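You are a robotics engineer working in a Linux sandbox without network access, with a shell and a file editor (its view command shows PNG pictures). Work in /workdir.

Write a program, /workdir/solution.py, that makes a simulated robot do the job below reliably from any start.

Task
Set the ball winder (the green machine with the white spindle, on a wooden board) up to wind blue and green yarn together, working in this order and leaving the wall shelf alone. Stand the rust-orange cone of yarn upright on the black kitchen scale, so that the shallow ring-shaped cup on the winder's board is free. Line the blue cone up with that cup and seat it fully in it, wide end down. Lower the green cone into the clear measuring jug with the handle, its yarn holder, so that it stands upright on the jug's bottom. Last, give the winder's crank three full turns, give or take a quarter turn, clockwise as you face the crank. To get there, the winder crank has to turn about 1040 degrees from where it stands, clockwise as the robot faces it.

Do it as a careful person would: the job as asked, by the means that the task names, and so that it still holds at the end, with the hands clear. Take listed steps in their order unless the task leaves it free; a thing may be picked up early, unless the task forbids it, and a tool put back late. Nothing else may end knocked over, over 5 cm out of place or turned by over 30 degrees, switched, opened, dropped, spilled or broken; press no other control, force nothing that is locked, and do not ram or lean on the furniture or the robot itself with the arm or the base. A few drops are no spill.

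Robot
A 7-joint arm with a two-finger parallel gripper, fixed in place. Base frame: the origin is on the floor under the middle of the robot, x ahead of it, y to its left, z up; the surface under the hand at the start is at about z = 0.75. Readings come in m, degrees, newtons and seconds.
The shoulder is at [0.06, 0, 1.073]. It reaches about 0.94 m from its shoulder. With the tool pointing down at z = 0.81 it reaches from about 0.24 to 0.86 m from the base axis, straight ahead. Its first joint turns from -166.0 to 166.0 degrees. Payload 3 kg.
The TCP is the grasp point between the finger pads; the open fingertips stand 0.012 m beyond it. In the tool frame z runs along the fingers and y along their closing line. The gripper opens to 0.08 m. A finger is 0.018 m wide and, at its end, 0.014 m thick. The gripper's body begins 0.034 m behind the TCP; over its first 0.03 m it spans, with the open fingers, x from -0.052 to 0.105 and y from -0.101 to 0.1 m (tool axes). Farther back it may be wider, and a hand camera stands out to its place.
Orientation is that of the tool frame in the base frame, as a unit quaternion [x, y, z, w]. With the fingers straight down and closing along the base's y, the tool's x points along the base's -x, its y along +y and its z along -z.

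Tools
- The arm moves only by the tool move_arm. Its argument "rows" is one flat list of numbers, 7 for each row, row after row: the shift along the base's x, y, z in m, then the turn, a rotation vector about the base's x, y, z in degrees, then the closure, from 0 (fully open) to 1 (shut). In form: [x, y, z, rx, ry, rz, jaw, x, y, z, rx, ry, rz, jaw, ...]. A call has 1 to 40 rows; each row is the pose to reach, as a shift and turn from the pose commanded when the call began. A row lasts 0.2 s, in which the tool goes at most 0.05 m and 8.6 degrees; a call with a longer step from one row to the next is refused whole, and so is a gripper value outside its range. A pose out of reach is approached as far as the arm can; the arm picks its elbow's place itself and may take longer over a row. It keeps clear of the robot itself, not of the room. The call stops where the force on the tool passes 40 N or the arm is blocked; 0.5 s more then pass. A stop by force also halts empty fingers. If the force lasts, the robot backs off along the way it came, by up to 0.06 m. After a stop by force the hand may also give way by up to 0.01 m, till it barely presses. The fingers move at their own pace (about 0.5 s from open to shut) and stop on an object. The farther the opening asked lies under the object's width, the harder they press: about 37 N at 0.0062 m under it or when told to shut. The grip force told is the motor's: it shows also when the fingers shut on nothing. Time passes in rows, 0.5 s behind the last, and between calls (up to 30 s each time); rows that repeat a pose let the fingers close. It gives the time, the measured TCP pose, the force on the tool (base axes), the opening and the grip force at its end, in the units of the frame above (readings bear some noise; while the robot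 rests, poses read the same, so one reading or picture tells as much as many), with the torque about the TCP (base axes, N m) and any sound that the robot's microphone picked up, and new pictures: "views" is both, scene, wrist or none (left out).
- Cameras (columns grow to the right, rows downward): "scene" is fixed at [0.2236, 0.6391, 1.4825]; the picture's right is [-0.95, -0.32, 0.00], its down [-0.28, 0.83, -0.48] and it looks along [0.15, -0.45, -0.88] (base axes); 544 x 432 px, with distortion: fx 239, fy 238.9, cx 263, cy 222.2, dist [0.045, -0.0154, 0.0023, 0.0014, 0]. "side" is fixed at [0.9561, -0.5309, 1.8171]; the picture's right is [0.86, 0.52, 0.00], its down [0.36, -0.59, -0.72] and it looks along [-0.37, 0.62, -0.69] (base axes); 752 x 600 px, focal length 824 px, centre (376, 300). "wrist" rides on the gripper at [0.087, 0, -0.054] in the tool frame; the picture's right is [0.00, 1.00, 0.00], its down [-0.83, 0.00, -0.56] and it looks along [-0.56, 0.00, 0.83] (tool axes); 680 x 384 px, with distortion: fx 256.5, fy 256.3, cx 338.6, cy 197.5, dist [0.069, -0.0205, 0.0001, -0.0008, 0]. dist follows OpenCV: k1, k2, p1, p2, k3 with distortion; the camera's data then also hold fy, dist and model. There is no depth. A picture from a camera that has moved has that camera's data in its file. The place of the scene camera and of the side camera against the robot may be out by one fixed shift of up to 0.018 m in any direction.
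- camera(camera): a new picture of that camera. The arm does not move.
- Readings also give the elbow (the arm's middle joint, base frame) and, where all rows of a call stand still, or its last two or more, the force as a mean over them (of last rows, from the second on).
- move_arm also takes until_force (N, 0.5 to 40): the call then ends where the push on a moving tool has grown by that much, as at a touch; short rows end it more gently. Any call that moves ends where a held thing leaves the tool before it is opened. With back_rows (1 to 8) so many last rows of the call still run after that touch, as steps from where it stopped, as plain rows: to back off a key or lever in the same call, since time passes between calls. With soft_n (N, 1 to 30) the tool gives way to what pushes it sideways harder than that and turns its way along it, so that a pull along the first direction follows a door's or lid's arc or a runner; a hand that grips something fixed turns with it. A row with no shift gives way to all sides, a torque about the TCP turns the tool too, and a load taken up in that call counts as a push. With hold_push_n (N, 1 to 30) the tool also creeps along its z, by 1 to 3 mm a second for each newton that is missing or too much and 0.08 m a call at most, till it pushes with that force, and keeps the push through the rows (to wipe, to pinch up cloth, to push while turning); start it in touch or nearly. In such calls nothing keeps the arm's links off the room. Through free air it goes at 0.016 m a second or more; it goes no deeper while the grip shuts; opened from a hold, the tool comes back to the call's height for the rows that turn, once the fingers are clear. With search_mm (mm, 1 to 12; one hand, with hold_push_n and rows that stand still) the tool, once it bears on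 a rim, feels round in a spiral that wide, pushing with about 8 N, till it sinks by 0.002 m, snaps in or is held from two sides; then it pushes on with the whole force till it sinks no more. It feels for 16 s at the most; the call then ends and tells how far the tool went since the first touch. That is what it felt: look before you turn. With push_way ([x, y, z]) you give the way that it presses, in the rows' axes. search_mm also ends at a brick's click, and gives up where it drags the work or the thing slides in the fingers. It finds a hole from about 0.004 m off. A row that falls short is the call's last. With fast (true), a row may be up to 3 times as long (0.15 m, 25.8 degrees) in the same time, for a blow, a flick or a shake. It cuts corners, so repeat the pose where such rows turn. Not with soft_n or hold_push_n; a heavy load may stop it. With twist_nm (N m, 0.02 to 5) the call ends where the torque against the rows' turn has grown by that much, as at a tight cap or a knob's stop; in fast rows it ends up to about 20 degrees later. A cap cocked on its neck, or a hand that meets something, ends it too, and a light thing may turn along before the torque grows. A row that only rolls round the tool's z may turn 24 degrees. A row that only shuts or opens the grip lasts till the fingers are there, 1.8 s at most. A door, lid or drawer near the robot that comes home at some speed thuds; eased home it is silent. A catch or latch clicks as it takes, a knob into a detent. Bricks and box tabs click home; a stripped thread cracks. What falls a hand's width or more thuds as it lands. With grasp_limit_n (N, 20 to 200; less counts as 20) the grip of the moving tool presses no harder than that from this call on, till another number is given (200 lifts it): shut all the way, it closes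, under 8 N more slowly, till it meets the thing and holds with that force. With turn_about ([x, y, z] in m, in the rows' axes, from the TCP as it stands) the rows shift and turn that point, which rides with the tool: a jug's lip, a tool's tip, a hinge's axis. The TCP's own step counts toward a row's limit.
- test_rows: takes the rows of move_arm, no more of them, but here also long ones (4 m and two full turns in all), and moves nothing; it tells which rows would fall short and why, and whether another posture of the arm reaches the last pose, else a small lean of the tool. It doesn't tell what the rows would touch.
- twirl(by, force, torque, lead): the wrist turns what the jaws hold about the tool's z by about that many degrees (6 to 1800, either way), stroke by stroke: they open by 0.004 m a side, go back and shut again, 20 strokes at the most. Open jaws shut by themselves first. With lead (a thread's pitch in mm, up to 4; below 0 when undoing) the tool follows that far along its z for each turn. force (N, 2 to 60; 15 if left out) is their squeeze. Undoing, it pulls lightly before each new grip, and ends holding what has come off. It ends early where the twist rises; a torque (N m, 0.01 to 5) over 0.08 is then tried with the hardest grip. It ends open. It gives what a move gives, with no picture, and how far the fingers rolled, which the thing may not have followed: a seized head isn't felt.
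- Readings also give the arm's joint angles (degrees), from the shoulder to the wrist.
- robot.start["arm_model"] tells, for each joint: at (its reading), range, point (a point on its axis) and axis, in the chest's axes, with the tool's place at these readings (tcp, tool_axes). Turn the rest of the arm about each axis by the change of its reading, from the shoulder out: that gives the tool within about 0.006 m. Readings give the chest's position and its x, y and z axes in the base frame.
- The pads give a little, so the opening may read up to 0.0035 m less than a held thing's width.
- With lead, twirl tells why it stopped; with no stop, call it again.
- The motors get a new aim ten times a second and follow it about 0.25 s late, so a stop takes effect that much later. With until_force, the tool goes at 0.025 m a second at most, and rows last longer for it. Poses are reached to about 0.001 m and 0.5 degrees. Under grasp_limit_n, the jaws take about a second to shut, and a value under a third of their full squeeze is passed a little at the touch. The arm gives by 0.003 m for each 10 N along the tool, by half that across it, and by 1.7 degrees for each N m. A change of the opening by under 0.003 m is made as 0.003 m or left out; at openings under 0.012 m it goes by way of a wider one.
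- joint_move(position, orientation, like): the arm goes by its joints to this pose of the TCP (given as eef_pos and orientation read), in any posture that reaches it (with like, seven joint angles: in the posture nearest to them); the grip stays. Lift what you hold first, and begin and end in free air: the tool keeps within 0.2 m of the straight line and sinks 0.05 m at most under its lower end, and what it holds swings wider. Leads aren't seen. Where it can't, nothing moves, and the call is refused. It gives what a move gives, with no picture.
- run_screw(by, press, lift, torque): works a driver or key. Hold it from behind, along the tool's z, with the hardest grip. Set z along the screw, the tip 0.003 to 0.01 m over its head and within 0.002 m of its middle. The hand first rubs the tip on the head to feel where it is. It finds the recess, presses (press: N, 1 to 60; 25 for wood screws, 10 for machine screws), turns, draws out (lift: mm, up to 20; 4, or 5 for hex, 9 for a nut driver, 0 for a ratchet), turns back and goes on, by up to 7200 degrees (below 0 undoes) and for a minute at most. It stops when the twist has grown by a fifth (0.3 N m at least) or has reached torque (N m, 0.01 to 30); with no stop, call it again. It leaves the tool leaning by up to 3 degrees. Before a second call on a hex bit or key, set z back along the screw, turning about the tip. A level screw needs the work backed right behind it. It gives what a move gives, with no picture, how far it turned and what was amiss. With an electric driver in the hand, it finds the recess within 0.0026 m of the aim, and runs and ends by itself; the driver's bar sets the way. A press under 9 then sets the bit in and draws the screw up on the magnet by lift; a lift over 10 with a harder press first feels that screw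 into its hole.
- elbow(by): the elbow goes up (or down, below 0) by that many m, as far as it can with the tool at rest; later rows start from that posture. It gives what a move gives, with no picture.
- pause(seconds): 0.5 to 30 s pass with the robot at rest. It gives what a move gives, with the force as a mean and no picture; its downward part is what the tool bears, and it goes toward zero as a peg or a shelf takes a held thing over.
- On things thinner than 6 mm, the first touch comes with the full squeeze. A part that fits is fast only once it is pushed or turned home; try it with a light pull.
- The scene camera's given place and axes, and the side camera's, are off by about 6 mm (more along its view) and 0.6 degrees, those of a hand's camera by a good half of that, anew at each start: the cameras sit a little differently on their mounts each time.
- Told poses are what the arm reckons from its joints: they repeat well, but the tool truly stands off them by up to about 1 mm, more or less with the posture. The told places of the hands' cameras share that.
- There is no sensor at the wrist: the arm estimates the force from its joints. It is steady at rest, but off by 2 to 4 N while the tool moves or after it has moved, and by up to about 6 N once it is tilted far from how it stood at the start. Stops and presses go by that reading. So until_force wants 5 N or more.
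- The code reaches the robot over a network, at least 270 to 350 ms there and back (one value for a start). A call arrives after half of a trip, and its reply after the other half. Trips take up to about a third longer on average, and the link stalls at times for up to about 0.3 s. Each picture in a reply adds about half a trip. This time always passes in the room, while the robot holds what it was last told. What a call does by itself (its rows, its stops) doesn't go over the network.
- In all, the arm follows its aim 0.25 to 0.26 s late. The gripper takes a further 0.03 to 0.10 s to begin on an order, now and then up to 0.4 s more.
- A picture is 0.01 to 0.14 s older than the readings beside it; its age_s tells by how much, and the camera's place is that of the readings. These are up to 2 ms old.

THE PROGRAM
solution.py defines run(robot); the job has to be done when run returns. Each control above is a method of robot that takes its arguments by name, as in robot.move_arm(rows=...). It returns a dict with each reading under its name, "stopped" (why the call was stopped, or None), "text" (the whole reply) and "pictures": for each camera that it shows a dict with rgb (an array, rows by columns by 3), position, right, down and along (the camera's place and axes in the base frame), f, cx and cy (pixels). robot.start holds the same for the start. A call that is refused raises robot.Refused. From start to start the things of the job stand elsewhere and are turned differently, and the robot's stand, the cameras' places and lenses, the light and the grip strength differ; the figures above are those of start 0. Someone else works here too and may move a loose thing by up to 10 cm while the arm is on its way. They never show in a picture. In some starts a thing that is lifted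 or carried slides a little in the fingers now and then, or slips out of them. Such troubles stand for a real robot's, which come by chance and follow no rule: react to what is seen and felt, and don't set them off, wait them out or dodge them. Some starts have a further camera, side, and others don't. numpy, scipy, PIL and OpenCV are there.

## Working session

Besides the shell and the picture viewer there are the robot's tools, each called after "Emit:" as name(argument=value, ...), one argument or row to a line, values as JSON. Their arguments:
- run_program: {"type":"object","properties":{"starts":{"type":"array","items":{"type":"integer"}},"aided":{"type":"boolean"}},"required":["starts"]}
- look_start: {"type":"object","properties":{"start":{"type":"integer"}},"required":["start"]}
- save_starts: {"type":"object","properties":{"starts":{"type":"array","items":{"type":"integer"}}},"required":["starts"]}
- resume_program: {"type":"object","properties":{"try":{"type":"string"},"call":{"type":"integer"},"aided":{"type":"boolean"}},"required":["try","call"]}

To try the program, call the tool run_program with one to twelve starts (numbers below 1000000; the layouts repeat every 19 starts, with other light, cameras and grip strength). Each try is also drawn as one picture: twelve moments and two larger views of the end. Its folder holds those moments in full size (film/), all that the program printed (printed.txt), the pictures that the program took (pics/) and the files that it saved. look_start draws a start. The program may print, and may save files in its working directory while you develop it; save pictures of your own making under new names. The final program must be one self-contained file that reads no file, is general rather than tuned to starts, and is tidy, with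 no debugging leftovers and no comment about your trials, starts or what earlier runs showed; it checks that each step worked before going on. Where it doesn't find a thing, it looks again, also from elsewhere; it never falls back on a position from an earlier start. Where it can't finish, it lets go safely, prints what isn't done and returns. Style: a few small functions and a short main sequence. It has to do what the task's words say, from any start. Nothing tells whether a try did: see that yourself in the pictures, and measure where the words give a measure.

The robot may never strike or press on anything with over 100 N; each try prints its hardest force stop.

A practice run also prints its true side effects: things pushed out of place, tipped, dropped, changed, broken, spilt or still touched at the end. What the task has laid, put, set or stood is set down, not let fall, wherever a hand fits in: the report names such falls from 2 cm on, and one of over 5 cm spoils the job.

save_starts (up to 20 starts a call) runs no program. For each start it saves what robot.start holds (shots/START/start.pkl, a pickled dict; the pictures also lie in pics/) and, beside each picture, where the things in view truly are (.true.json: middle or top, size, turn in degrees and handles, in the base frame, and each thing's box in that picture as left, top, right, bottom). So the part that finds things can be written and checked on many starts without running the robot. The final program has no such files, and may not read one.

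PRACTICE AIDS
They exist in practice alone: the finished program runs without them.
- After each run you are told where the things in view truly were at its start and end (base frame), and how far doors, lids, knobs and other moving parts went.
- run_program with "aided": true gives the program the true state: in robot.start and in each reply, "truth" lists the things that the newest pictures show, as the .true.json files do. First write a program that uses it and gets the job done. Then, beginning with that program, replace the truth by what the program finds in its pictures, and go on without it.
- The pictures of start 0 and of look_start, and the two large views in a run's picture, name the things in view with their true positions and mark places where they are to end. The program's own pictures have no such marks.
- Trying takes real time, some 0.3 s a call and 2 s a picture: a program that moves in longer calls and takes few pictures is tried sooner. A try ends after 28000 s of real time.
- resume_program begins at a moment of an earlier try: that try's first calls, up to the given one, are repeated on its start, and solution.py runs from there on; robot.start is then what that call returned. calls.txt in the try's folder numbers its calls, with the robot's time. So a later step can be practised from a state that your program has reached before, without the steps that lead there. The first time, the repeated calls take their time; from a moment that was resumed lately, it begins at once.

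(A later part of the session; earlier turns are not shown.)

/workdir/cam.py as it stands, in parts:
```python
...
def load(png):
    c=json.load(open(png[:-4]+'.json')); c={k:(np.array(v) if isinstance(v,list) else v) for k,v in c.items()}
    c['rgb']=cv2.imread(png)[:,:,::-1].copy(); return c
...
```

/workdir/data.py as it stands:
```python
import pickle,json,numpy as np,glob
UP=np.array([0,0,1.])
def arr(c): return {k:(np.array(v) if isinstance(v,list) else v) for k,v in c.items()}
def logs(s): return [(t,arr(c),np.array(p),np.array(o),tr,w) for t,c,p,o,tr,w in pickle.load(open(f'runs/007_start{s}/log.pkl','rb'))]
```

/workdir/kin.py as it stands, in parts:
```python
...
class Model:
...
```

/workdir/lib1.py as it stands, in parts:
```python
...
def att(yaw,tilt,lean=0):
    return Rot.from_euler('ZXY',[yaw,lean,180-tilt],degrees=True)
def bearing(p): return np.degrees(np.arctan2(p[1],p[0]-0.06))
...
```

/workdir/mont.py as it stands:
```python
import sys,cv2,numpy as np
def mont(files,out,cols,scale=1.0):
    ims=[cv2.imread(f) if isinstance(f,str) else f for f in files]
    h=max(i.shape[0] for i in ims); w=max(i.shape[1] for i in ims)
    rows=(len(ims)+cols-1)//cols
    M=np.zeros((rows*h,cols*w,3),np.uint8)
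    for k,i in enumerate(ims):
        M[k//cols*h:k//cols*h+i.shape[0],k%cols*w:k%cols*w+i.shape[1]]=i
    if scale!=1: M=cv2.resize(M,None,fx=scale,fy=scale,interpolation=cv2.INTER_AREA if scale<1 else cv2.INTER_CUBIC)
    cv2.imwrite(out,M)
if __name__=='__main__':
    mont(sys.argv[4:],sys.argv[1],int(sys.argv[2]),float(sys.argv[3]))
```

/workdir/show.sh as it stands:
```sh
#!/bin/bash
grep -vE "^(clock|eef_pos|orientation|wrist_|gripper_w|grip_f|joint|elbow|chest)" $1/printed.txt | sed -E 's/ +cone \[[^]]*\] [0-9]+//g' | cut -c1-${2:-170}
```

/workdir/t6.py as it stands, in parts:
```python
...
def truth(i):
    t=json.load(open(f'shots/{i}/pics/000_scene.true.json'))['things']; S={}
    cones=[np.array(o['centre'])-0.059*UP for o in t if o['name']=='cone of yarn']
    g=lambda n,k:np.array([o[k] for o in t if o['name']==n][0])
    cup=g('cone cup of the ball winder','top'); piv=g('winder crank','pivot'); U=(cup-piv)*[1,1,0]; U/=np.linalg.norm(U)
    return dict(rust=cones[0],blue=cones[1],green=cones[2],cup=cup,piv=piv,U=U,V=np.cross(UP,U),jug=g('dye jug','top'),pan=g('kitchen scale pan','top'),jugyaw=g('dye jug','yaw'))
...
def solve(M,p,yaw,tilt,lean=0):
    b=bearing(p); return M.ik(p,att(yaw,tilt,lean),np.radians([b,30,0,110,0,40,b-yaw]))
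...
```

View /workdir/v/a.png

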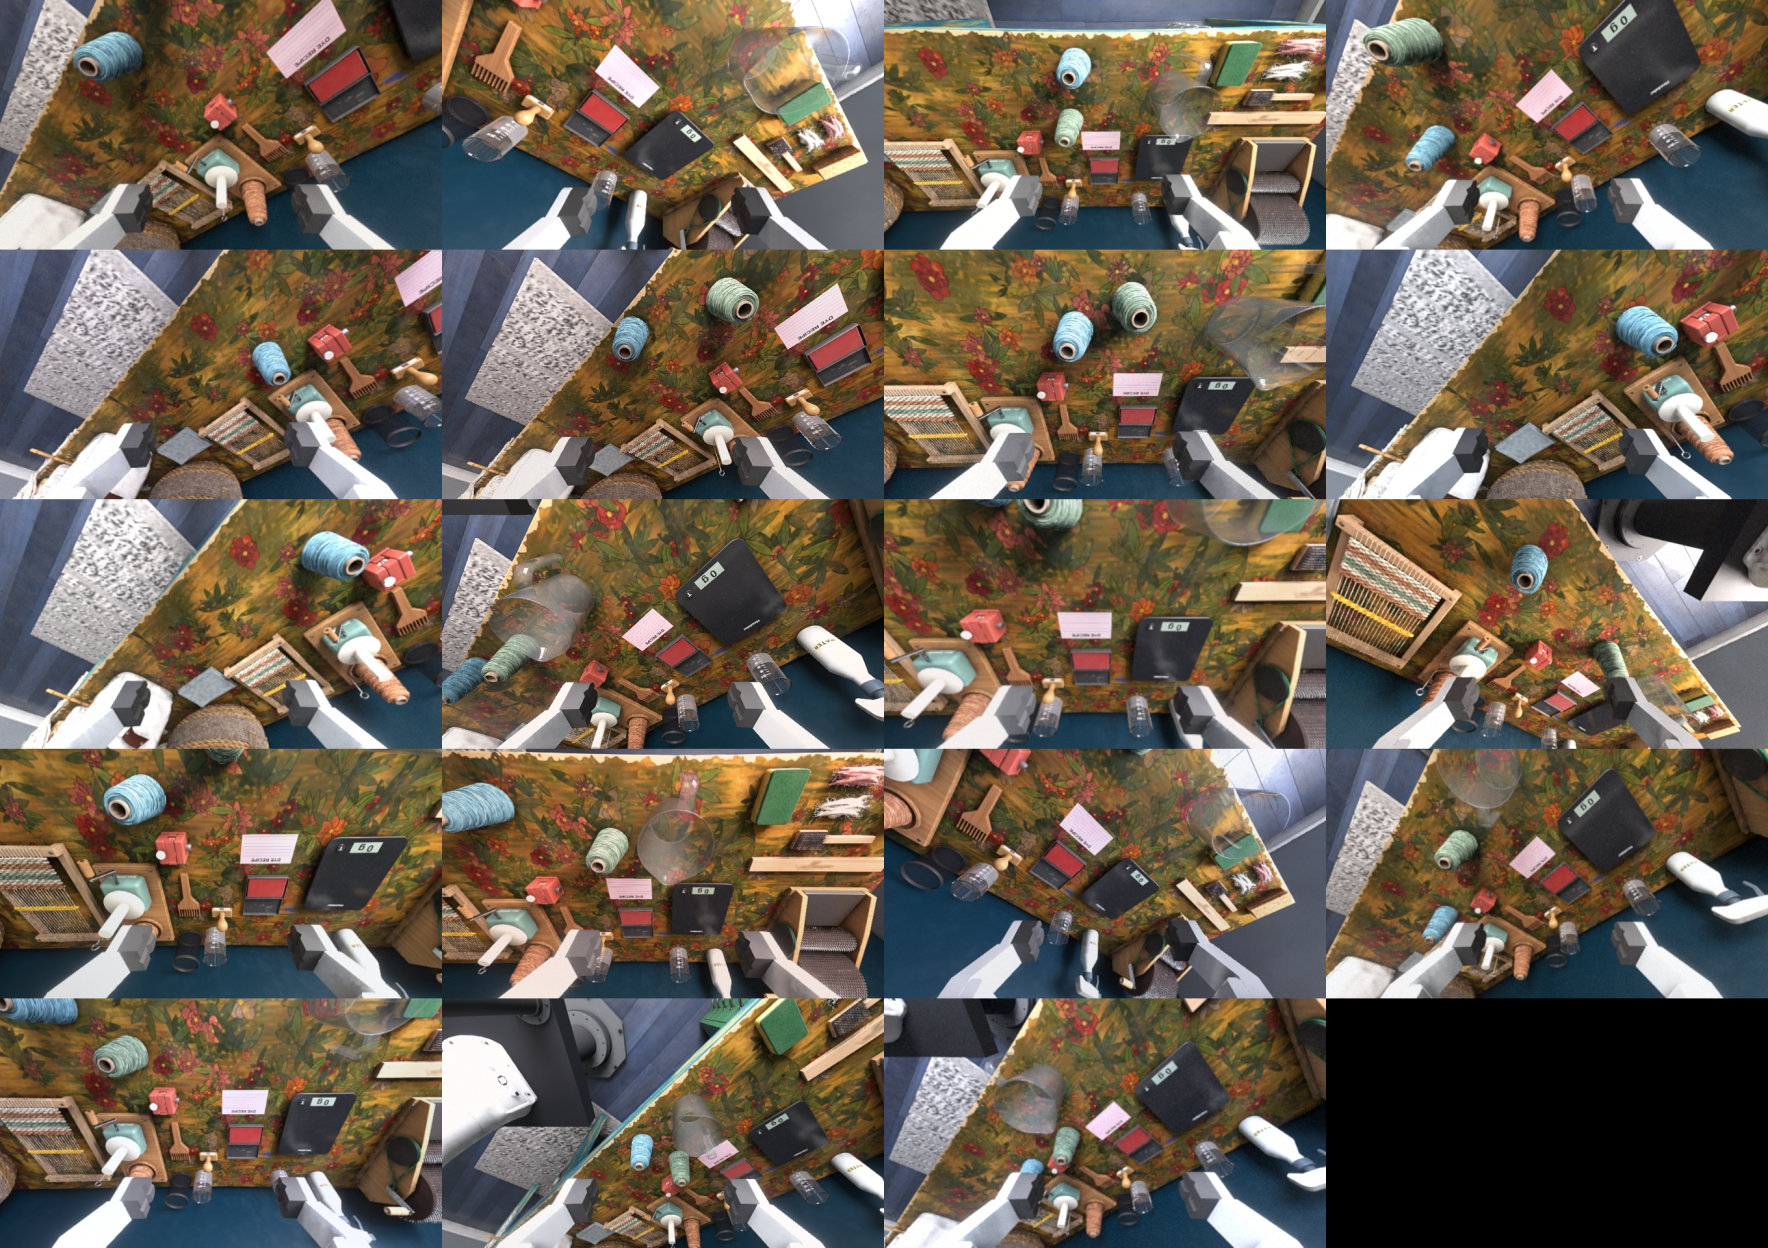

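```bash
cd /workdir; cat > c2.py <<'E'
from t6 import *
M=Model(pickle.load(open('shots/0/start.pkl','rb')))
print(np.degrees(M.lim).round())
for th,z in((35,0.842),(35,0.96),(0,0.86),(0,1.03)):
    print('tilt',th,'z',z,'  min joint margin; columns offset', list(range(-105,211,15)))
    for r in (0.26,0.3,0.35,0.4,0.45,0.5,0.55,0.6,0.7,0.8,0.85,0.9):
        row=''
        for d in range(-105,211,15):
            q=solve(M,np.array([0.06+r,0,z]),d,-th)
            if q is None: row+='    .'
            else:
                m=np.degrees(np.minimum(q-M.lim[:,0],M.lim[:,1]-q)); row+=f' {min(m.min(),99):2.0f}{"abcdefg"[m.argmin()]} '
        print(f'{r:.2f}',row)
E
python3 c2.py
```

```text
[[-164.  164.]
 [ -99.   99.]
 [-164.  164.]
 [   6.  174.]
 [-164.  164.]
 [ -33.  179.]
 [-209.  119.]]
tilt 35 z 0.842   min joint margin; columns offset [-105, -90, -75, -60, -45, -30, -15, 0, 15, 30, 45, 60, 75, 90, 105, 120, 135, 150, 165, 180, 195, 210]
0.26     .  3d   6d  10d  13d  15d  16d  17d  16d  15d  13d  10d   6d   3d     .    .    .    .    .    .    .    .
0.30   6d   9d  13d  16d  20d  22d  23d  24d  23d  22d  20d  16d  13d   9d   6d   4d   3d   4d   6d     .    .    .
0.35  14d  17d  21d  25d  28d  31d  33d  33d  33d  31d  28d  25d  21d  17d  14d  12d  11d  12d  12e     .    .    .
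0.40  22d  26d  30d  34d  38d  41d  43d  43d  43d  41d  38d  34d  30d  26d  22d  20d  19d  20d  16e     .    .    .
0.45  31d  34d  39d  44d  48d  51d  53d  54d  53d  51d  48d  44d  39d  34d  31d  28d  27d  28d  21e     .    .    .
0.50  39d  44d  49d  54d  58d  62d  65d  66d  65d  62d  58d  54d  49d  44d  39d  36d  35d  36d  29e   3f     .    .
0.55  48d  53d  59d  65d  65b  62b  61b  60b  61b  62b  65b  65d  59d  53d  48d  45d  43d  44d  40f   8f     .    .
0.60  58d  64d  64b  60b  57b  54b  52b  51b  52b  54b  57b  60b  64b  64d  58d  54d  52d  48f  38f  14f     .    .
0.70  54g  52b  47b  41b  32b     .    .    .    .    . 32b  41b  47b  52b  56b  59b  60f  50f  39f  25f     .    .
0.80  35b     .    .    .    .    .    .    .    .    .    .    .    .    . 35b  42b  45b  47b  45f  29g     .    .
0.85     .    .    .    .    .    .    .    .    .    .    .    .    .    .    . 23b  33b  36b  37b  29g     .    .
0.90     .    .    .    .    .    .    .    .    .    .    .    .    .    .    .    .    .    .    . 19b     .    .
tilt 35 z 0.96   min joint margin; columns offset [-105, -90, -75, -60, -45, -30, -15, 0, 15, 30, 45, 60, 75, 90, 105, 120, 135, 150, 165, 180, 195, 210]
0.26     .  2d   7d  12d  15d  18d  19d  20d  19d  18d  15d  12d   7d   2d     .    .    .    .    .    .    .    .
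0.30   3d   9d  14d  18d  22d  25d  26d  27d  26d  25d  22d  18d  14d   9d   3d     .    .    .    .    .    .    .
0.35  11d  17d  22d  26d  30d  34d  36d  36d  36d  34d  30d  26d  22d  17d  11d   7d   3d   0d   1d     .    .    .
0.40  20d  25d  30d  35d  40d  43d  45d  46d  45d  43d  40d  35d  30d  25d  20d  15d  12d  10d  11d     .    .    .
0.45  28d  34d  39d  45d  50d  53d  56d  57d  56d  53d  50d  45d  39d  34d  28d  24d  20d  19d  20d   8d     .    .
0.50  37d  43d  49d  55d  60d  65d  67d  68d  67d  65d  60d  55d  49d  43d  37d  33d  29d  27d  28d  17d     .    .
0.55  47d  53d  59d  66d  72d  72b  71b  70b  71b  72b  72d  66d  59d  53d  47d  42d  38d  36d  35d  26f     .    .
0.60  53g  61g  69g  71b  67b  63b  61b  60b  61b  63b  67b  71b  71d  64d  57d  51d  47d  45d  39f  29f     .    .
0.70  45g  54g  56b  49b  32d     .    .    .    .    . 32d  49b  56b  62b  67b  71b  66f  54f  44f  29g     .    .
0.80  35g     .    .    .    .    .    .    .    .    .    .    .    .    . 45b  52b  56b  59b  52f  29g     .    .
0.85     .    .    .    .    .    .    .    .    .    .    .    .    .    .    . 35d  44b  48b  50b  29g     .    .
0.90     .    .    .    .    .    .    .    .    .    .    .    .    .    .    .    .    .    . 33b  29g   4g     .
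tilt 0 z 0.86   min joint margin; columns offset [-105, -90, -75, -60, -45, -30, -15, 0, 15, 30, 45, 60, 75, 90, 105, 120, 135, 150, 165, 180, 195, 210]
0.26     .    .    .    .    .    .    .    .    .    .    .    .    .    .    .    .    .    .    .    .    .    .
0.30     .    .    .    .    .    .    .    .    .    .    .    .    .    .    .    .    .    .    .    .    .    .
0.35   9d   9d   9d   9d   9d   9d   9d   9d   9d   9d   9d   9d   9d   9d   9d   9d   9d   9d   9d   9d   9d     .
0.40  14g  18d  18d  18d  18d  18d  18d  18d  18d  18d  18d  18d  18d  18d  18d  18d  18d  18d  18d  18d  14g     .
0.45  14g  27d  27d  27d  27d  27d  27d  27d  27d  27d  27d  27d  27d  27d  27d  27d  27d  27d  27d  27d  14g     .
0.50  14g  29g  36d  36d  36d  36d  36d  36d  36d  36d  36d  36d  36d  36d  36d  36d  36d  36d  36d  29g  14g     .
0.55  14g  29g  44g  47d  47d  47d  47d  47d  47d  47d  47d  47d  47d  47d  47d  47d  47d  47d  44g  29g  14g     .
0.60  14g  29g  44g  58d  58d  58d  58d  58d  58d  58d  58d  58d  58d  58d  58d  58d  58d  58d  44g  29g  14g     .
0.70  14g  29g  44g  58b  58b  58b  58b  58b  58b  58b  58b  58b  58b  58b  58b  58b  58b  58b  44g  29g  14g     .
0.80  14g  29g  32b  32b  32b  32b  32b  32b  32b  32b  32b  32b  32b  32b  32b  32b  32b  32b  32b  29g  14g     .
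0.85     .    .    .    .    .    .    .    .    .    .    .    .    .    .    .    .    .    .    .    .    .    .
0.90     .    .    .    .    .    .    .    .    .    .    .    .    .    .    .    .    .    .    .    .    .    .
tilt 0 z 1.03   min joint margin; columns offset [-105, -90, -75, -60, -45, -30, -15, 0, 15, 30, 45, 60, 75, 90, 105, 120, 135, 150, 165, 180, 195, 210]
0.26   4d   4d   4d   4d   4d   4d   4d   4d   4d   4d   4d   4d   4d   4d   4d   4d   4d   4d   4d   4d   4d     .
0.30  10d  10d  10d  10d  10d  10d  10d  10d  10d  10d  10d  10d  10d  10d  10d  10d  10d  10d  10d  10d  10d     .
0.35  14g  17d  17d  17d  17d  17d  17d  17d  17d  17d  17d  17d  17d  17d  17d  17d  17d  17d  17d  17d  14g     .
0.40  14g  25d  25d  25d  25d  25d  25d  25d  25d  25d  25d  25d  25d  25d  25d  25d  25d  25d  25d  25d  14g     .
0.45  14g  29g  34d  34d  34d  34d  34d  34d  34d  34d  34d  34d  34d  34d  34d  34d  34d  34d  34d  29g  14g     .
0.50  14g  29g  43d  43d  43d  43d  43d  43d  43d  43d  43d  43d  43d  43d  43d  43d  43d  43d  43d  29g  14g     .
0.55  14g  29g  44g  53d  53d  53d  53d  53d  53d  53d  53d  53d  53d  53d  53d  53d  53d  53d  44g  29g  14g     .
0.60  14g  29g  44g  59g  64d  64d  64d  64d  64d  64d  64d  64d  64d  64d  64d  64d  64d  59g  44g  29g  14g     .
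0.70  14g  29g  44g  59g  70b  70b  70b  70b  70b  70b  70b  70b  70b  70b  70b  70b  70b  59g  44g  29g  14g     .
0.80     .    .    .    .    .    .    .    .    .    .    .    .    .    .    .    .    .    .    .    .    .    .
0.85     .    .    .    .    .    .    .    .    .    .    .    .    .    .    .    .    .    .    .    .    .    .
0.90     .    .    .    .    .    .    .    .    .    .    .    .    .    .    .    .    .    .    .    .    .    .
```

```bash
cd /workdir; cat > c3.py <<'E'
from t6 import *
M=Model(pickle.load(open('shots/0/start.pkl','rb')))
R=lambda p:np.hypot(p[0]-.06,p[1])
for i in range(19):
    S=truth(i); uv=lambda p:np.round([(p-S['piv'])@S['U'],(p-S['piv'])@S['V']],2)
    print(i,*[f"{k} r{R(S[k]):.2f} b{bearing(S[k]):.0f} {uv(S[k])}" for k in('blue','green','jug')],'base',uv(np.array([.06,0,0])),f"cup {R(S['cup']):.2f} pan {R(S['pan']):.2f} piv {R(S['piv']):.2f}")
for z in (0.86,1.03):
  for r in(0.2,0.24,0.26,0.28,0.3,0.33):
    row=''
    for j3 in(0,30,45,60,75,90):
        q=M.ik(np.array([0.06+r,0,z]),att(0,0),np.radians([-j3,-10,j3,150,0,40,0]))
        row+=' | '+(str(np.degrees(q).round().astype(int).tolist()) if q is not None else '.')
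    print(z,r,row)
E
python3 c3.py
```

```text
0 blue r0.39 b13 [-0.3   0.08] green r0.30 b32 [-0.34  0.22] jug r0.47 b71 [-0.21  0.49] base [-0.63  0.29] cup 0.89 pan 0.72 piv 0.69
1 blue r0.49 b-86 [-0.21  0.05] green r0.29 b-79 [-0.34  0.21] jug r0.33 b-21 [-0.28  0.5 ] base [-0.58  0.37] cup 0.88 pan 0.64 piv 0.69
2 blue r0.42 b31 [-0.31  0.29] green r0.55 b19 [-0.15  0.26] jug r0.62 b47 [-0.24  0.53] base [-0.66  0.08] cup 0.88 pan 0.85 piv 0.67
3 blue r0.50 b19 [-0.18  0.07] green r0.32 b42 [-0.31  0.27] jug r0.43 b77 [-0.27  0.51] base [-0.63  0.29] cup 0.89 pan 0.72 piv 0.69
4 blue r0.52 b25 [-0.14  0.01] green r0.36 b82 [-0.34  0.4 ] jug r0.47 b64 [-0.18  0.34] base [-0.63  0.19] cup 0.86 pan 0.76 piv 0.66
5 blue r0.39 b7 [-0.33  0.05] green r0.40 b38 [-0.24  0.24] jug r0.36 b61 [-0.29  0.39] base [-0.63  0.29] cup 0.89 pan 0.72 piv 0.69
6 blue r0.41 b32 [-0.21  0.2 ] green r0.45 b48 [-0.26  0.31] jug r0.65 b58 [-0.22  0.53] base [-0.56 -0.02] cup 0.78 pan 0.83 piv 0.56
7 blue r0.53 b16 [-0.17  0.03] green r0.42 b46 [-0.22  0.29] jug r0.42 b76 [-0.27  0.51] base [-0.63  0.29] cup 0.89 pan 0.72 piv 0.69
8 blue r0.44 b41 [-0.2   0.06] green r0.38 b77 [-0.31  0.29] jug r0.55 b95 [-0.28  0.51] base [-0.63  0.09] cup 0.85 pan 0.82 piv 0.64
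9 blue r0.49 b-6 [-0.33 -0.09] green r0.42 b16 [-0.27  0.08] jug r0.38 b48 [-0.25  0.31] base [-0.63  0.29] cup 0.89 pan 0.72 piv 0.69
10 blue r0.29 b-11 [-0.33  0.23] green r0.32 b8 [-0.3   0.32] jug r0.40 b41 [-0.32  0.54] base [-0.61  0.28] cup 0.87 pan 0.71 piv 0.67
11 blue r0.54 b-89 [-0.24 -0.06] green r0.42 b-52 [-0.22  0.27] jug r0.44 b-21 [-0.23  0.5 ] base [-0.63  0.32] cup 0.90 pan 0.71 piv 0.71
12 blue r0.43 b-26 [-0.18  0.09] green r0.30 b-7 [-0.26  0.24] jug r0.35 b38 [-0.29  0.49] base [-0.56  0.28] cup 0.82 pan 0.66 piv 0.63
13 blue r0.40 b-35 [-0.29  0.1 ] green r0.41 b-1 [-0.21  0.33] jug r0.38 b21 [-0.25  0.47] base [-0.61  0.33] cup 0.89 pan 0.69 piv 0.70
14 blue r0.48 b-90 [-0.24  0.04] green r0.31 b-60 [-0.28  0.29] jug r0.31 b-15 [-0.31  0.53] base [-0.58  0.37] cup 0.88 pan 0.64 piv 0.69
15 blue r0.60 b12 [-0.13 -0.04] green r0.41 b41 [-0.23  0.26] jug r0.41 b72 [-0.27  0.47] base [-0.63  0.29] cup 0.89 pan 0.72 piv 0.69
16 blue r0.52 b-56 [-0.28 -0.05] green r0.49 b-39 [-0.19  0.07] jug r0.29 b26 [-0.3   0.51] base [-0.56  0.38] cup 0.86 pan 0.62 piv 0.68
17 blue r0.42 b68 [-0.29  0.2 ] green r0.57 b66 [-0.15  0.24] jug r0.54 b87 [-0.28  0.4 ] base [-0.68  0.04] cup 0.89 pan 0.89 piv 0.68
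18 blue r0.54 b27 [-0.12  0.02] green r0.52 b49 [-0.11  0.22] jug r0.39 b65 [-0.26  0.32] base [-0.63  0.19] cup 0.86 pan 0.76 piv 0.66
0.86 0.2  | . | . | . | . | . | .
0.86 0.24  | . | . | . | . | . | .
0.86 0.26  | . | . | . | . | . | [-57, -84, 90, 174, 89, 84, -50]
0.86 0.28  | . | . | . | . | [-54, -39, 75, 172, 66, 41, -43] | [-61, -83, 90, 170, 89, 83, -51]
0.86 0.3  | . | [-23, -15, 30, 173, 21, 21, -14] | [-35, -18, 45, 173, 32, 23, -22] | [-47, -22, 60, 171, 45, 27, -30] | [-58, -32, 75, 169, 60, 36, -40] | [-66, -81, 90, 166, 88, 81, -52]
0.86 0.33  | [0, -9, 0, 169, 0, 20, 0] | [-26, -10, 30, 168, 14, 21, -10] | [-39, -12, 45, 168, 23, 22, -16] | [-51, -15, 60, 167, 34, 24, -23] | [-63, -23, 75, 165, 49, 30, -33] | [-72, -73, 90, 161, 84, 74, -52]
1.03 0.2  | . | . | . | . | . | .
1.03 0.24  | [0, -61, 0, 172, 0, 69, 0] | [-30, -68, 30, 170, 28, 76, -25] | [-50, -82, 45, 168, 44, 90, -42] | . | . | .
1.03 0.26  | [0, -55, 0, 170, 0, 65, 0] | [-30, -62, 30, 168, 28, 72, -24] | [-49, -74, 45, 166, 43, 84, -39] | . | . | .
1.03 0.28  | [0, -49, 0, 167, 0, 62, 0] | [-30, -56, 30, 166, 26, 68, -22] | [-48, -67, 45, 164, 42, 79, -36] | . | . | .
1.03 0.3  | [0, -44, 0, 164, 0, 60, 0] | [-30, -50, 30, 163, 25, 65, -21] | [-47, -61, 45, 161, 40, 74, -34] | . | . | .
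1.03 0.33  | [0, -37, 0, 160, 0, 57, 0] | [-30, -42, 30, 159, 23, 61, -19] | [-47, -51, 45, 158, 36, 68, -30] | [-74, -84, 60, 154, 60, 97, -51] | . | .
```

```bash
cd /workdir; ./show.sh runs/007_start1 200 | tail -17; python3 - <<'E'
import pickle
s=pickle.load(open('shots/0/start.pkl','rb'))
print(s.keys()); print(s['arm_model'])
E
```

```text
   CHANGE green [ 0.364 -0.121  0.919] -> [ 0.364 -0.12   0.784] 0 tcp [ 0.365 -0.12   0.894]
   CHANGE lock of wool [0.541 0.138 0.76 ] -> [0.58  0.099 0.76 ] 0 tcp [ 0.365 -0.12   0.894]
   CHANGE lock of wool [0.58  0.099 0.76 ] -> [0.541 0.138 0.76 ] 0 tcp [ 0.365 -0.12   0.894]
t140.9 [ 0.365 -0.12   0.854] [-21.   0.   0.] err [ 0.4 -0.2  9.8] 0.3 stopped in row 2: the force on the tool changed by as much as was asked; the commanded pose now lies on the row's line, as far a
t147.4 [ 0.365 -0.12   0.864] [-22.  -0.  -0.] err [-0.1 -0.1 -0.1] 0.1 None F [1.7, -1.1, -0.8] w 0.0594 0.1 q [87, 80, -90, 161, 86, 81, -52]
t149.2 [ 0.366 -0.12   0.964] [-22.  -0.  -0.] err [-0.7 -0.9 -0.7] 0.0 None F [2.6, -1.5, -1.9] w 0.0594 0.0 q [88, 82, -110, 159, 69, 89, -51]
   CHANGE green [ 0.364 -0.12   0.784] -> [ 0.365 -0.121  0.853] 0 tcp [ 0.366 -0.12   0.964]
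   CHANGE dye jug [ 0.365 -0.12   0.754] -> [ 0.364 -0.121  0.853] None tcp [ 0.366 -0.12   0.964]
   CHANGE measuring jug [ 0.365 -0.106  0.822] -> [ 0.364 -0.106  0.922] 0 tcp [ 0.366 -0.12   0.964]
   CHANGE lock of wool [0.541 0.138 0.76 ] -> [0.58  0.099 0.76 ] 0 tcp [ 0.366 -0.12   0.964]
   CHANGE lock of wool [0.58  0.099 0.76 ] -> [0.541 0.138 0.76 ] 0 tcp [ 0.366 -0.12   0.964]
t151.9 [ 0.403 -0.137  1.017] [-22. -34.   0.] err [-0.6 -0.7  0. ] 0.3 None F [0.3, -3.9, -2.1] w 0.0594 0.2 q [63, 68, -103, 127, 40, 111, -48]
   CHANGE green [ 0.365 -0.121  0.853] -> [ 0.385 -0.131  0.91 ] 33 tcp [ 0.403 -0.137  1.017]
   CHANGE dye jug [ 0.364 -0.121  0.853] -> [ 0.346 -0.116  0.925] None tcp [ 0.403 -0.137  1.017]
   CHANGE measuring jug [ 0.364 -0.106  0.922] -> [ 0.382 -0.115  0.986] 33 tcp [ 0.403 -0.137  1.017]
   CHANGE lock of wool [0.541 0.138 0.76 ] -> [0.58  0.099 0.76 ] 0 tcp [ 0.403 -0.137  1.017]
   CHANGE lock of wool [0.58  0.099 0.76 ] -> [0.541 0.138 0.76 ] 0 tcp [ 0.403 -0.137  1.017]
dict_keys(['stopped', 'text', 'clock', 'eef_pos', 'orientation', 'wrist_force', 'wrist_torque', 'gripper_width', 'grip_force', 'joint angles', 'elbow', 'chest position', 'chest axes', 'pictures', 'arm_model'])
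{'at': [35.46, -11.04, 0.22, 129.62, 0.03, 61.44, 35.69], 'range': [[-164.0, 164.0], [-99.0, 99.0], [-164.0, 164.0], [6.0, 174.0], [-164.0, 164.0], [-33.0, 179.0], [-209.0, 119.0]], 'point': [[0.06, 0.0, 0.0], [0.06, 0.0, 0.0], [0.0107, -0.0351, 0.3102], [0.0765, 0.0121, 0.3259], [0.3825, 0.2318, 0.2147], [0.3825, 0.2318, 0.2147], [0.454, 0.283, 0.1077]], 'axis': [[0.0, 0.0, 1.0], [-0.5802, 0.8145, 0.0], [-0.156, -0.1111, 0.9815], [-0.5833, 0.8123, -0.0007], [0.7135, 0.5119, -0.4784], [-0.583, 0.8124, -0.0003], [-0.0002, -0.0005, -1.0]], 'slides': [False, False, False, False, False, False, False], 'tcp': [0.454, 0.283, 0.0077], 'tool_axes': [[-1.0, 0.0004, 0.0002], [0.0004, 1.0, -0.0005], [-0.0002, -0.0005, -1.0]]}
```

```bash
cd /workdir; ./show.sh runs/007_start1 250 | grep -v CHANGE | tail -22 | sed -E 's/ F \[[^]]*\]//'
```

```text
t97.7 [ 0.282 -0.721  1.005] [ 85. -45.   0.] err [-0.5 -0.   0.1] 0.1 None w 0.0535 41.9 q [-42, 33, -36, 106, -20, 6, -132]
t99.5 [ 0.333 -0.758  1.006] [110. -45.   0.] err [-0.1 -0.1  0. ] 0.3 None w 0.0535 42.4 q [-77, 36, 6, 94, -16, 5, -167]
   HELD blue [-0.  0. -1.] 0.0535
t102.2 [ 0.357 -0.824  0.888] [110. -45.   0.] err [-2.   1.9 41.7] 1.4 stopped in row 7: the force on the tool passed its limit at 52 N (the readings are from after the stop); the commanded pose is now the measured one w 0.0535 42.
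t104.1 [ 0.357 -0.824  0.848] [109. -46.   0.] err [-2.5  2.2 81.7] 0.3 stopped in row 1: the force on the tool changed by as much as was asked; the commanded pose now lies on the row's line, as far along as the tool got w 0.0535 41
t106.0 [ 0.354 -0.822  0.93 ] [110. -47.   0.] err [ 0.6 -0.3  1. ] 0.1 None w 0.0801 0.0 q [-74, 57, 4, 71, -15, 6, -169]
t107.8 [ 0.33  -0.752  1.03 ] [110. -47.   0.] err [ 0.5 -0.9 -0.7] 0.3 None w 0.0801 0.0 q [-76, 34, 5, 96, -17, 4, -166]
t110.5 [ 0.272 -0.589  1.036] [110. -47.   0.] err [ 0.6 -1.  -0.3] 0.3 None w 0.0801 0.0 q [-61, 8, -14, 135, -23, -11, -159]
t115.7 [ 0.162 -0.418  1.023] [-16. -38.   0.] err [ 0.3 -0.2 -0.6] 0.4 None w 0.0801 0.1 q [20, 68, -99, 128, 29, 83, -88]
t118.7 [ 0.122 -0.326  1.017] [-79. -34.   0.] err [ 0.2 -0.6 -0.2] 0.3 None w 0.0801 0.2 q [11, 71, -106, 133, 39, 111, -50]
t121.4 [ 0.114 -0.285  0.95 ] [-79.   0.   0.] err [ 0.2 -0.7 -0.4] 0.4 None w 0.0801 0.0 q [38, 82, -110, 166, 68, 88, -49]
t123.4 [ 0.114 -0.285  0.9  ] [-79.   0.   0.] err [ 0.6 -1.2 -0.1] 0.5 None w 0.0801 0.0 q [38, 80, -100, 168, 78, 82, -50]
t126.1 [ 0.114 -0.285  0.86 ] [-79.   0.   0.] err [ 0.5 -0.7 -0.1] 0.5 None w 0.0801 0.0 q [37, 78, -91, 168, 86, 78, -51]
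t128.5 [ 0.114 -0.285  0.86 ] [-79.   0.   0.] err [ 0.5 -0.6  0. ] 0.5 None w 0.049 41.9 q [37, 78, -91, 168, 86, 78, -51]
t131.4 [ 0.114 -0.285  1.025] [-79.   0.   0.] err [ 0.  -0.2  0.4] 0.5 None w 0.049 41.6 q [35, 83, -124, 160, 55, 94, -49]
t135.1 [ 0.365 -0.12   1.029] [-21.   0.   0.] err [-0.1 -0.8 -0.4] 0.3 None w 0.049 42.1 q [86, 82, -120, 154, 59, 96, -50]
   HELD green [-1. -1.  0.] 0.049
t137.9 [ 0.365 -0.12   0.894] [-21.   0.   0.] err [-0.3 -0.5 -0.3] 0.2 None w 0.049 42.4 q [88, 81, -96, 161, 81, 84, -52]
t140.9 [ 0.365 -0.12   0.854] [-21.   0.   0.] err [ 0.4 -0.2  9.8] 0.3 stopped in row 2: the force on the tool changed by as much as was asked; the commanded pose now lies on the row's line, as far along as the tool got w 0.049 41
t147.4 [ 0.365 -0.12   0.864] [-22.  -0.  -0.] err [-0.1 -0.1 -0.1] 0.1 None w 0.0594 0.1 q [87, 80, -90, 161, 86, 81, -52]
t149.2 [ 0.366 -0.12   0.964] [-22.  -0.  -0.] err [-0.7 -0.9 -0.7] 0.0 None w 0.0594 0.0 q [88, 82, -110, 159, 69, 89, -51]
t151.9 [ 0.403 -0.137  1.017] [-22. -34.   0.] err [-0.6 -0.7  0. ] 0.3 None w 0.0594 0.2 q [63, 68, -103, 127, 40, 111, -48]
```

```bash
mkdir -p /workdir/src; cd /workdir; cat > src/a_head.py <<'E'
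"""Sets the ball winder up: rust cone onto the scale, blue cone into the cup, green cone into
the jug, then three turns of the crank. Everything is found in pictures of the wrist camera."""
import itertools

import cv2
import numpy as np
from scipy import ndimage, optimize
from scipy.sparse.csgraph import dijkstra
from scipy.spatial.transform import Rotation as Rot

UP = np.array([0.0, 0.0, 1.0])
SHOULDER = np.array([0.06, 0.0, 0.0])
TABLE = 0.75

# Sizes of the things in m; heights are above the table.
CONE_HEIGHT, YARN_HEIGHT, CONE_RADIUS, CONE_TAPER = 0.118, 0.107, 0.036, 0.117
JUG_HEIGHT, JUG_RADIUS, JUG_FLOOR = 0.145, 0.06, 0.004
PAN_HEIGHT, BOARD_HEIGHT, DISC_HEIGHT, SPINDLE_HEIGHT, AXLE_HEIGHT = 0.018, 0.016, 0.085, 0.15, 0.058
SPINDLE_TO_CUP, SPINDLE_TO_KNOB, CRANK_RADIUS, KNOB_RADIUS = 0.15, 0.125, 0.038, 0.008


class Unfinished(Exception):
    """A step could not be done."""


# ---------------------------------------------------------------- geometry

def unit(degrees):
    a = np.radians(degrees)
    return np.stack([np.cos(a), np.sin(a), np.zeros_like(a)], -1)


def heading(v):
    return np.degrees(np.arctan2(v[1], v[0]))


def bearing(p):
    return heading(p - SHOULDER)


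def apart(p, q):
    """Level distance."""
    return np.linalg.norm((p - q)[..., :2], axis=-1)


def at_height(p, z):
    return np.array([p[0], p[1], z])


def attitude(yaw, tilt, lean=0.0):
    """Tool pointing down, its camera behind as seen along yaw; a tilt below 0 raises the camera."""
    return Rot.from_euler('ZXY', [yaw, lean, 180 - tilt], degrees=True)


def grid(centre, half, cell):
    """Level square of points, indexed [x, y]."""
    s = np.arange(-round(half / cell), round(half / cell) + 1) * cell
    return centre + np.stack([*np.meshgrid(s, s, indexing='ij'), np.zeros((len(s), len(s)))], -1)


def peak(points, score):
    best = np.unravel_index(np.argmax(np.nan_to_num(score, nan=-9)), score.shape)
    return points[best], score[best]

E
cat > src/b_view.py <<'E'

# ---------------------------------------------------------------- pictures

class View:
    """An undistorted wrist picture. mount is the camera's true shift and turn from its told pose."""

    def __init__(self, picture, opening, mount):
        self.mount = mount
        self.told = np.array(picture['position']), np.array([picture[k] for k in ('right', 'down', 'along')])
        self.lens = np.array([[picture['f'], 0, picture['cx']], [0, picture['fy'], picture['cy']], [0, 0, 1]])
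        rgb, dist = np.asarray(picture['rgb'], np.float32), np.array(picture['dist'])
        self.rgb = cv2.undistort(rgb, self.lens, dist)
        self.grey = self.rgb.mean(2)
        self.seen = np.uint8(cv2.undistort(np.ones_like(self.grey), self.lens, dist) > 0.99)
        for side in (-1, 1):
            finger = np.array([(x * wide, side * (opening / 2 + y * thick), z) for x in (-1, 1) for y in (-0.1, 1)
                               for wide, thick, z in ((0.012, 0.017, 0.015), (0.014, 0.032, -0.036))])
            local = (finger - (0.087, 0, -0.054)) @ np.array([(0, 1, 0), (-0.83, 0, -0.56), (-0.56, 0, 0.83)]).T
            outline = (local @ self.lens.T)[:, :2] / local[:, 2:]
            cv2.fillConvexPoly(self.seen, cv2.convexHull(np.int32(outline)), 0)

    def pose(self):
        place, axes = self.told
        return place + self.mount[:3] @ axes, Rot.from_rotvec(self.mount[3:]).as_matrix() @ axes

    def project(self, points):
        place, axes = self.pose()
        q = (points - place) @ (self.lens @ axes).T
        return np.where(q[..., 2:] > 0.01, q[..., :2] / np.maximum(q[..., 2:], 0.01), -99.0)

    def onto(self, pixels, z):
        """Where the rays through these pixels meet the level z."""
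        place, axes = self.pose()
        rays = np.c_[pixels, np.ones(len(pixels))] @ np.linalg.inv(self.lens).T @ axes
        return place + rays * (z - place[2]) / rays[:, 2:]

    def sample(self, image, points):
        """The image's values at these points in space; nan where they aren't in view."""
        uv = np.float32(self.project(points)).reshape(len(points), -1, 2)
        image = np.where(self.seen, image, np.nan).astype(np.float32)
        values = cv2.remap(image, uv, None, cv2.INTER_LINEAR, borderValue=np.nan)
        return values.reshape(points.shape[:-1])


def calibrate(views):
    """Fits the shared camera mount so that the views agree on the pattern of the tablecloth."""
    sift, matcher = cv2.SIFT_create(contrastThreshold=0.02), cv2.BFMatcher(crossCheck=True)
    features = [sift.detectAndCompute(np.uint8(v.grey), cv2.erode(v.seen, np.ones((9, 9)))) for v in views]
    pairs = []
    for (a, (keys_a, desc_a)), (b, (keys_b, desc_b)) in itertools.combinations(zip(views, features), 2):
        if len(keys_a) and len(keys_b):
            uv = np.array([(keys_a[m.queryIdx].pt, keys_b[m.trainIdx].pt) for m in matcher.match(desc_a, desc_b)])
            uv = uv[apart(a.onto(uv[:, 0], TABLE), b.onto(uv[:, 1], TABLE)) < 0.018]
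            pairs.append((a, b, uv))

    def misfit(mount):
        views[0].mount[:] = mount
        gaps = [(a.onto(uv[:, 0], TABLE) - b.onto(uv[:, 1], TABLE))[:, :2].ravel() for a, b, uv in pairs]
        return np.concatenate(gaps + [0.2 * mount[:3], 0.1 * mount[3:]]) * 1000

    fit = optimize.least_squares(misfit, np.zeros(6), loss='cauchy', x_scale=0.003)
    views[0].mount[:] = fit.x
    return fit

E
cat > dev.py <<'E'
import numpy as np,cv2,pickle,json,glob,sys,time
for f in sorted(glob.glob('/workdir/src/[a-y]_*.py')): exec(compile(open(f).read(),f,'exec'))
from data import logs
from mont import mont
def truth(i):
    t=json.load(open(f'shots/{i%19}/pics/000_scene.true.json'))['things']
    cones=[np.array(o['centre'])-0.059*UP for o in t if o['name']=='cone of yarn']
    g=lambda n,k:np.array([o[k] for o in t if o['name']==n][0])
    cup=g('cone cup of the ball winder','top'); piv=g('winder crank','pivot'); U=np.array(g('winder crank','axis')); U/=np.linalg.norm(U)
    return dict(rust=cones[0],blue=cones[1],green=cones[2],cup=cup,piv=piv,U=U,V=np.cross(UP,U),jug=g('dye jug','top'),pan=g('kitchen scale pan','top'),jugyaw=g('dye jug','yaw'))
def views_of(s):
    m=np.zeros(6); L=logs(s); return [View(l[1],l[5],m) for l in L],L
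def bgr(v): return np.uint8(np.clip(v.rgb,0,255))[:,:,::-1].copy()
def g8(x,lo,hi): return cv2.cvtColor(np.uint8(np.clip((np.nan_to_num(x,nan=lo)-lo)/(hi-lo),0,1)*255),cv2.COLOR_GRAY2BGR)
np.set_printoptions(suppress=True,linewidth=200,precision=3)
E
cat > c4.py <<'E'
from dev import *
ims=[]
for s in range(6):
    V,L=views_of(s)
    for sel in (V[:5],V[:8],V[:9]+V[13:16]):
        V[0].mount[:]=0; t=time.time(); f=calibrate(sel)
        r=np.abs(f.fun); print(s,len(sel),(f.x[:3]*1000).round(1),np.degrees(f.x[3:]).round(2),len(r)//2,(r<2).mean().round(2),np.median(r).round(2),round(time.time()-t,1))
    if s==0:
        for k in(2,9,10,11,27): 
            im=bgr(V[k]); im[V[k].seen==0]//=2; im[V[k].seen==0,1]+=60; ims.append(im)
mont(ims,'v/a.png',3,0.8)
E
python3 c4.py
```

```text
0 5 [   7.1 -201.6  153.1] [ 0.15 -1.09  2.67] 3198 0.97 0.41 1.3
0 8 [-1.7 -0.4  7.6] [ 0.15 -0.11  0.2 ] 7357 0.92 0.44 3.1
0 12 [-1.6 -0.4  7.5] [ 0.16 -0.1   0.2 ] 9219 0.91 0.45 5.5
1 5 [   5.9 -158.6  118.8] [-0.17 -0.85  1.82] 3996 0.96 0.28 1.2
1 8 [-1.2 -2.9  4.9] [-0.14 -0.07 -0.09] 9601 0.94 0.33 3.2
1 12 [-1.2 -3.   4.9] [-0.14 -0.08 -0.08] 13730 0.94 0.36 6.1
2 5 [  -2.1 -137.5   95.6] [-0.01  0.24 -1.15] 3128 0.97 0.25 1.0
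2 8 [ 2.   0.2 -8.4] [-0.01 -0.15 -0.24] 7022 0.94 0.35 2.9
2 12 [ 1.8  0.4 -8.3] [-0.03 -0.15 -0.25] 10721 0.94 0.37 5.4
3 5 [  -3.1 -232.3  173.2] [-0.24 -0.13 -1.4 ] 3308 0.96 0.43 1.2
3 8 [0.6 1.4 0.4] [-0.26 -0.55 -0.21] 8607 0.92 0.46 3.3
3 12 [0.4 1.  0.4] [-0.22 -0.57 -0.21] 11348 0.91 0.49 6.1
4 5 [-14.  -46.4  37. ] [-0.26  0.89 -3.15] 2934 0.93 0.46 1.3
4 8 [0.2 3.5 0.3] [-0.22 -0.26 -0.29] 7233 0.9 0.48 3.4
4 12 [0.1 3.9 0.2] [-0.25 -0.26 -0.29] 10877 0.88 0.5 6.3
5 5 [  -1.5 -111.9   86.9] [-0.24  0.15 -0.23] 2591 0.94 0.43 1.1
5 8 [-0.5 -2.   6.9] [-0.23  0.12 -0.03] 6550 0.93 0.4 2.9
5 12 [-0.6 -2.   6.8] [-0.23  0.12 -0.04] 8470 0.93 0.4 5.3
```

View /workdir/v/a.png

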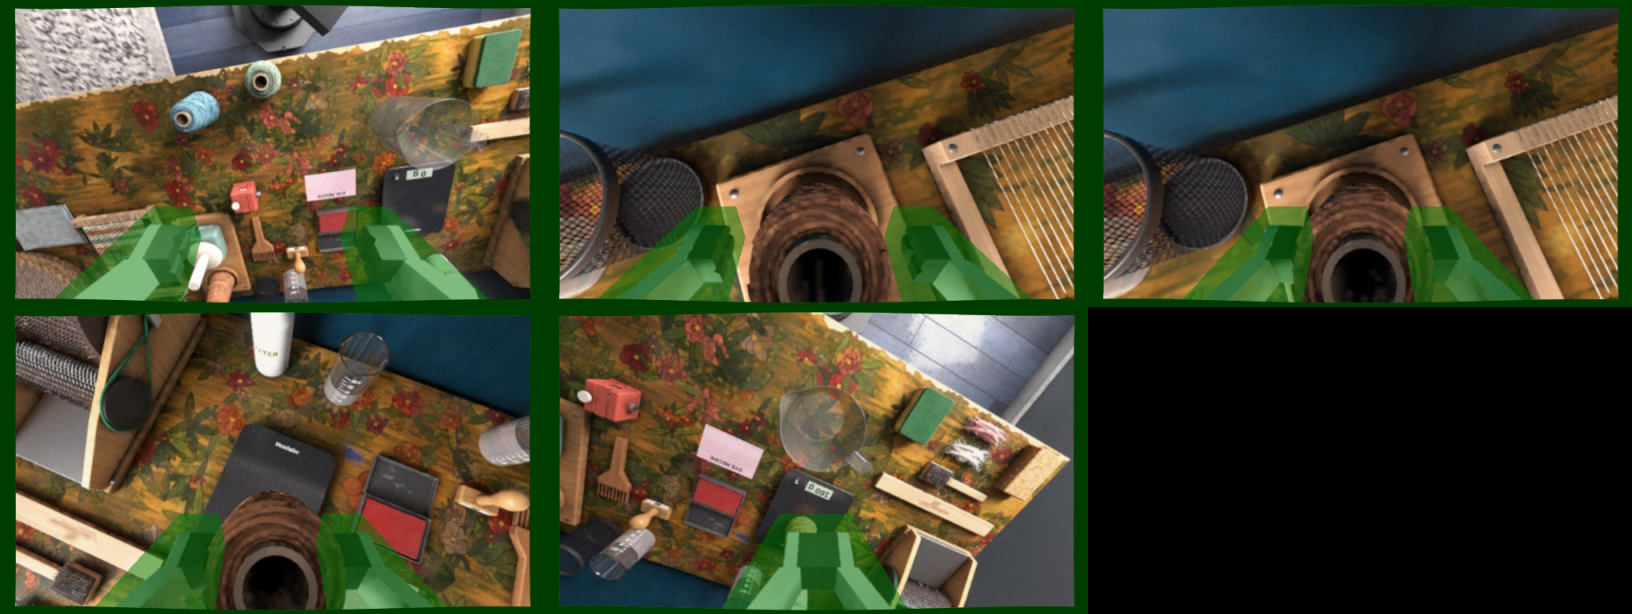

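```bash
cd /workdir; cat > c5.py <<'E'
from dev import *
from data import arr
def side(v,foot):
    d=v.told[0]-foot; a0=heading(d)
    return np.array([foot+(0.036-.117*h)*unit(a)+h*UP for h in np.linspace(.02,.095,8) for a in a0+np.linspace(-45,45,7)])
def chroma(v):
    l=np.log(cv2.GaussianBlur(v.rgb,(0,0),1.5)+8); return l[...,1]-l[...,0],l[...,2]-l[...,1]
for s in range(19):
    S=truth(s); V=[View(arr(pickle.load(open(f'shots/{s}/start.pkl','rb'))['pictures']['wrist']),0.08,np.zeros(6))]
    if s<6: V+=views_of(s)[0][:9]
    line=f'{s:2d}'; C=[chroma(v) for v in V]
    for k in('blue','green','rust','disc','mint','pan','cloth'):
        X=[]
        for v,c in zip(V,C):
            if k=='disc': P=S['piv']+.061*S['U']+.03*UP+.03*unit(np.arange(0,360,10.))
            elif k=='mint': P=S['piv']+.012*S['U']+.018*UP+np.linspace(-.03,.03,12)[:,None]*S['V']
            elif k=='pan': P=S['pan']+.04*unit(np.arange(0,360,10.))
            elif k=='cloth': P=grid(at_height(S['piv']-.23*S['U']+.2*S['V'],.75),.12,.01).reshape(-1,3)
            else: P=side(v,S[k])
            X.append(np.c_[v.sample(c[0],P),v.sample(c[1],P)])
        X=np.concatenate(X); X=X[~np.isnan(X[:,0])]
        if len(X)<10: line+=' | '+' '*18; continue
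        m=np.median(X,0); d=np.median(np.abs(X-m),0)*1.5
        line+=f' | {k[:2]} {m[0]*100:3.0f}~{d[0]*100:2.0f} {m[1]*100:4.0f}~{d[1]*100:2.0f} '
    print(line)
E
python3 c5.py
```

```text
 0 | bl  27~ 2    9~ 2  | gr  10~ 2  -13~ 2  | ru -36~ 4  -29~ 2  | di  -5~ 3   -8~ 2  | mi   4~ 8   -5~ 3  | pa  -1~ 2    5~ 2  | cl -25~22  -47~19 
 1 | bl  29~ 1   11~ 1  | gr  11~ 2  -12~ 2  | ru -32~ 8  -26~ 4  | di  -4~ 3   -6~ 2  | mi  12~ 8   -5~ 1  | pa   0~ 2    8~ 2  | cl -22~21  -45~20 
 2 | bl  23~11    3~ 5  | gr  12~ 2  -13~ 3  | ru -33~ 5  -28~ 2  | di  -4~ 5   -8~ 5  | mi   0~ 2   -4~ 4  | pa   1~ 1    5~ 3  | cl -17~24  -45~26 
 3 | bl  27~ 2    9~ 2  | gr  12~ 2  -13~ 2  | ru -36~ 3  -28~ 2  | di  -5~ 3   -7~ 3  | mi   8~11   -6~ 2  | pa  -1~ 1    5~ 3  | cl -21~22  -45~20 
 4 | bl  28~ 3   12~ 3  | gr  13~ 2   -9~ 2  | ru -35~ 3  -23~ 2  | di  -4~ 2   -3~ 2  | mi  -2~ 2   -2~ 1  | pa   0~ 2   10~ 3  | cl -25~17  -45~18 
 5 | bl  25~ 2   10~ 1  | gr   9~ 1  -13~ 2  | ru -37~ 6  -27~ 4  | di  -7~ 2   -7~ 1  | mi  11~ 7   -7~ 1  | pa  -4~ 2    5~ 3  | cl -24~21  -47~25 
 6 | bl  17~ 5    4~ 2  | gr  13~ 5  -10~ 2  |                    |                    |                    | pa   2~ 3    9~ 3  | cl -19~21  -44~27 
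 7 | bl  32~ 2   14~ 2  |                    | ru -27~14  -19~ 9  | di  -2~ 2   -4~ 4  | mi   1~ 1   -0~ 1  |                    | cl -27~10  -51~12 
 8 | bl  30~ 2   11~ 2  |                    | ru -31~11  -25~ 4  | di  -4~ 6   -7~ 9  | mi   0~ 0   -0~ 0  |                    | cl -24~15  -49~18 
 9 | bl  28~ 1   11~ 1  | gr  10~ 2  -13~ 3  | ru -40~ 1  -29~ 1  | di  -8~ 7   -9~ 6  |                    | pa  -2~ 1    6~ 2  | cl -12~12  -13~12 
10 |                    | gr  12~ 3  -10~ 2  |                    | di  -4~ 3   -4~ 5  | mi   0~ 2   -2~ 1  | pa   1~ 1    9~ 3  | cl -24~20  -46~20 
11 | bl  25~ 2    8~ 1  | gr   8~ 2  -17~ 2  |                    |                    | mi   0~ 0   -1~ 1  | pa  -7~ 5    2~ 4  | cl -26~18  -49~18 
12 | bl  24~ 7    6~ 4  | gr  13~ 4  -14~ 2  |                    | di  -4~ 2   -7~ 2  | mi   1~ 1   -2~ 3  | pa   1~ 1    7~ 0  | cl -20~23  -42~24 
13 | bl  20~ 2    7~ 2  | gr   2~ 2  -12~ 2  |                    | di -16~15  -16~16  | mi  -8~ 3   -7~ 4  | pa  -8~ 1    5~ 3  | cl -28~21  -50~25 
14 |                    |                    | ru -33~ 2  -20~ 1  |                    |                    | pa   2~ 1   15~ 1  | cl -20~22  -41~16 
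15 | bl  27~ 1    9~ 1  | gr  12~ 1  -14~ 1  | ru -37~ 2  -29~ 1  | di  -6~ 8   -8~ 9  |                    | pa  -1~ 1    5~ 1  | cl -22~19  -50~23 
16 | bl  32~ 1   17~ 1  | gr  14~ 0   -7~ 0  |                    | di  -3~ 3   -1~ 2  | mi  10~ 6    0~ 1  | pa   2~ 1   13~ 1  | cl -22~21  -43~18 
17 | bl  26~ 3    8~ 2  | gr  13~ 0  -11~ 0  | ru -37~ 1  -26~ 1  | di  -7~ 6   -7~ 7  | mi  -3~ 0   -4~ 1  | pa   2~ 2   10~ 2  | cl  -6~28  -13~29 
18 |                    | gr  16~ 1   -6~ 0  | ru -35~ 1  -21~ 1  | di  -5~ 6   -2~ 3  | mi   3~ 6   -2~ 2  | pa   4~ 2   14~ 2  | cl  -9~14  -12~20 
```

```bash
cd /workdir; cat > c6.py <<'E'
from dev import *
YARN=dict(rust=(-.35,-.26),blue=(.27,.11),green=(.11,-.12))
def like(v,c,sig):
    l=np.log(cv2.GaussianBlur(v.rgb,(0,0),1.2)+8); d=np.diff(l,axis=2)-c
    return np.exp(-(d**2).sum(2)/2/sig**2)
ims=[]
for s,k in((0,2),(2,2),(4,2),(2,7),(0,8),(0,15),(2,15),(4,24)):
    V,L=views_of(s); v=V[k]
    ims+=[bgr(v),np.uint8(255*np.dstack([like(v,YARN[c],.06) for c in('blue','green','rust')]))]
mont(ims,'v/a.png',4,0.7)
E
python3 c6.py
```

```text
(no output)
```

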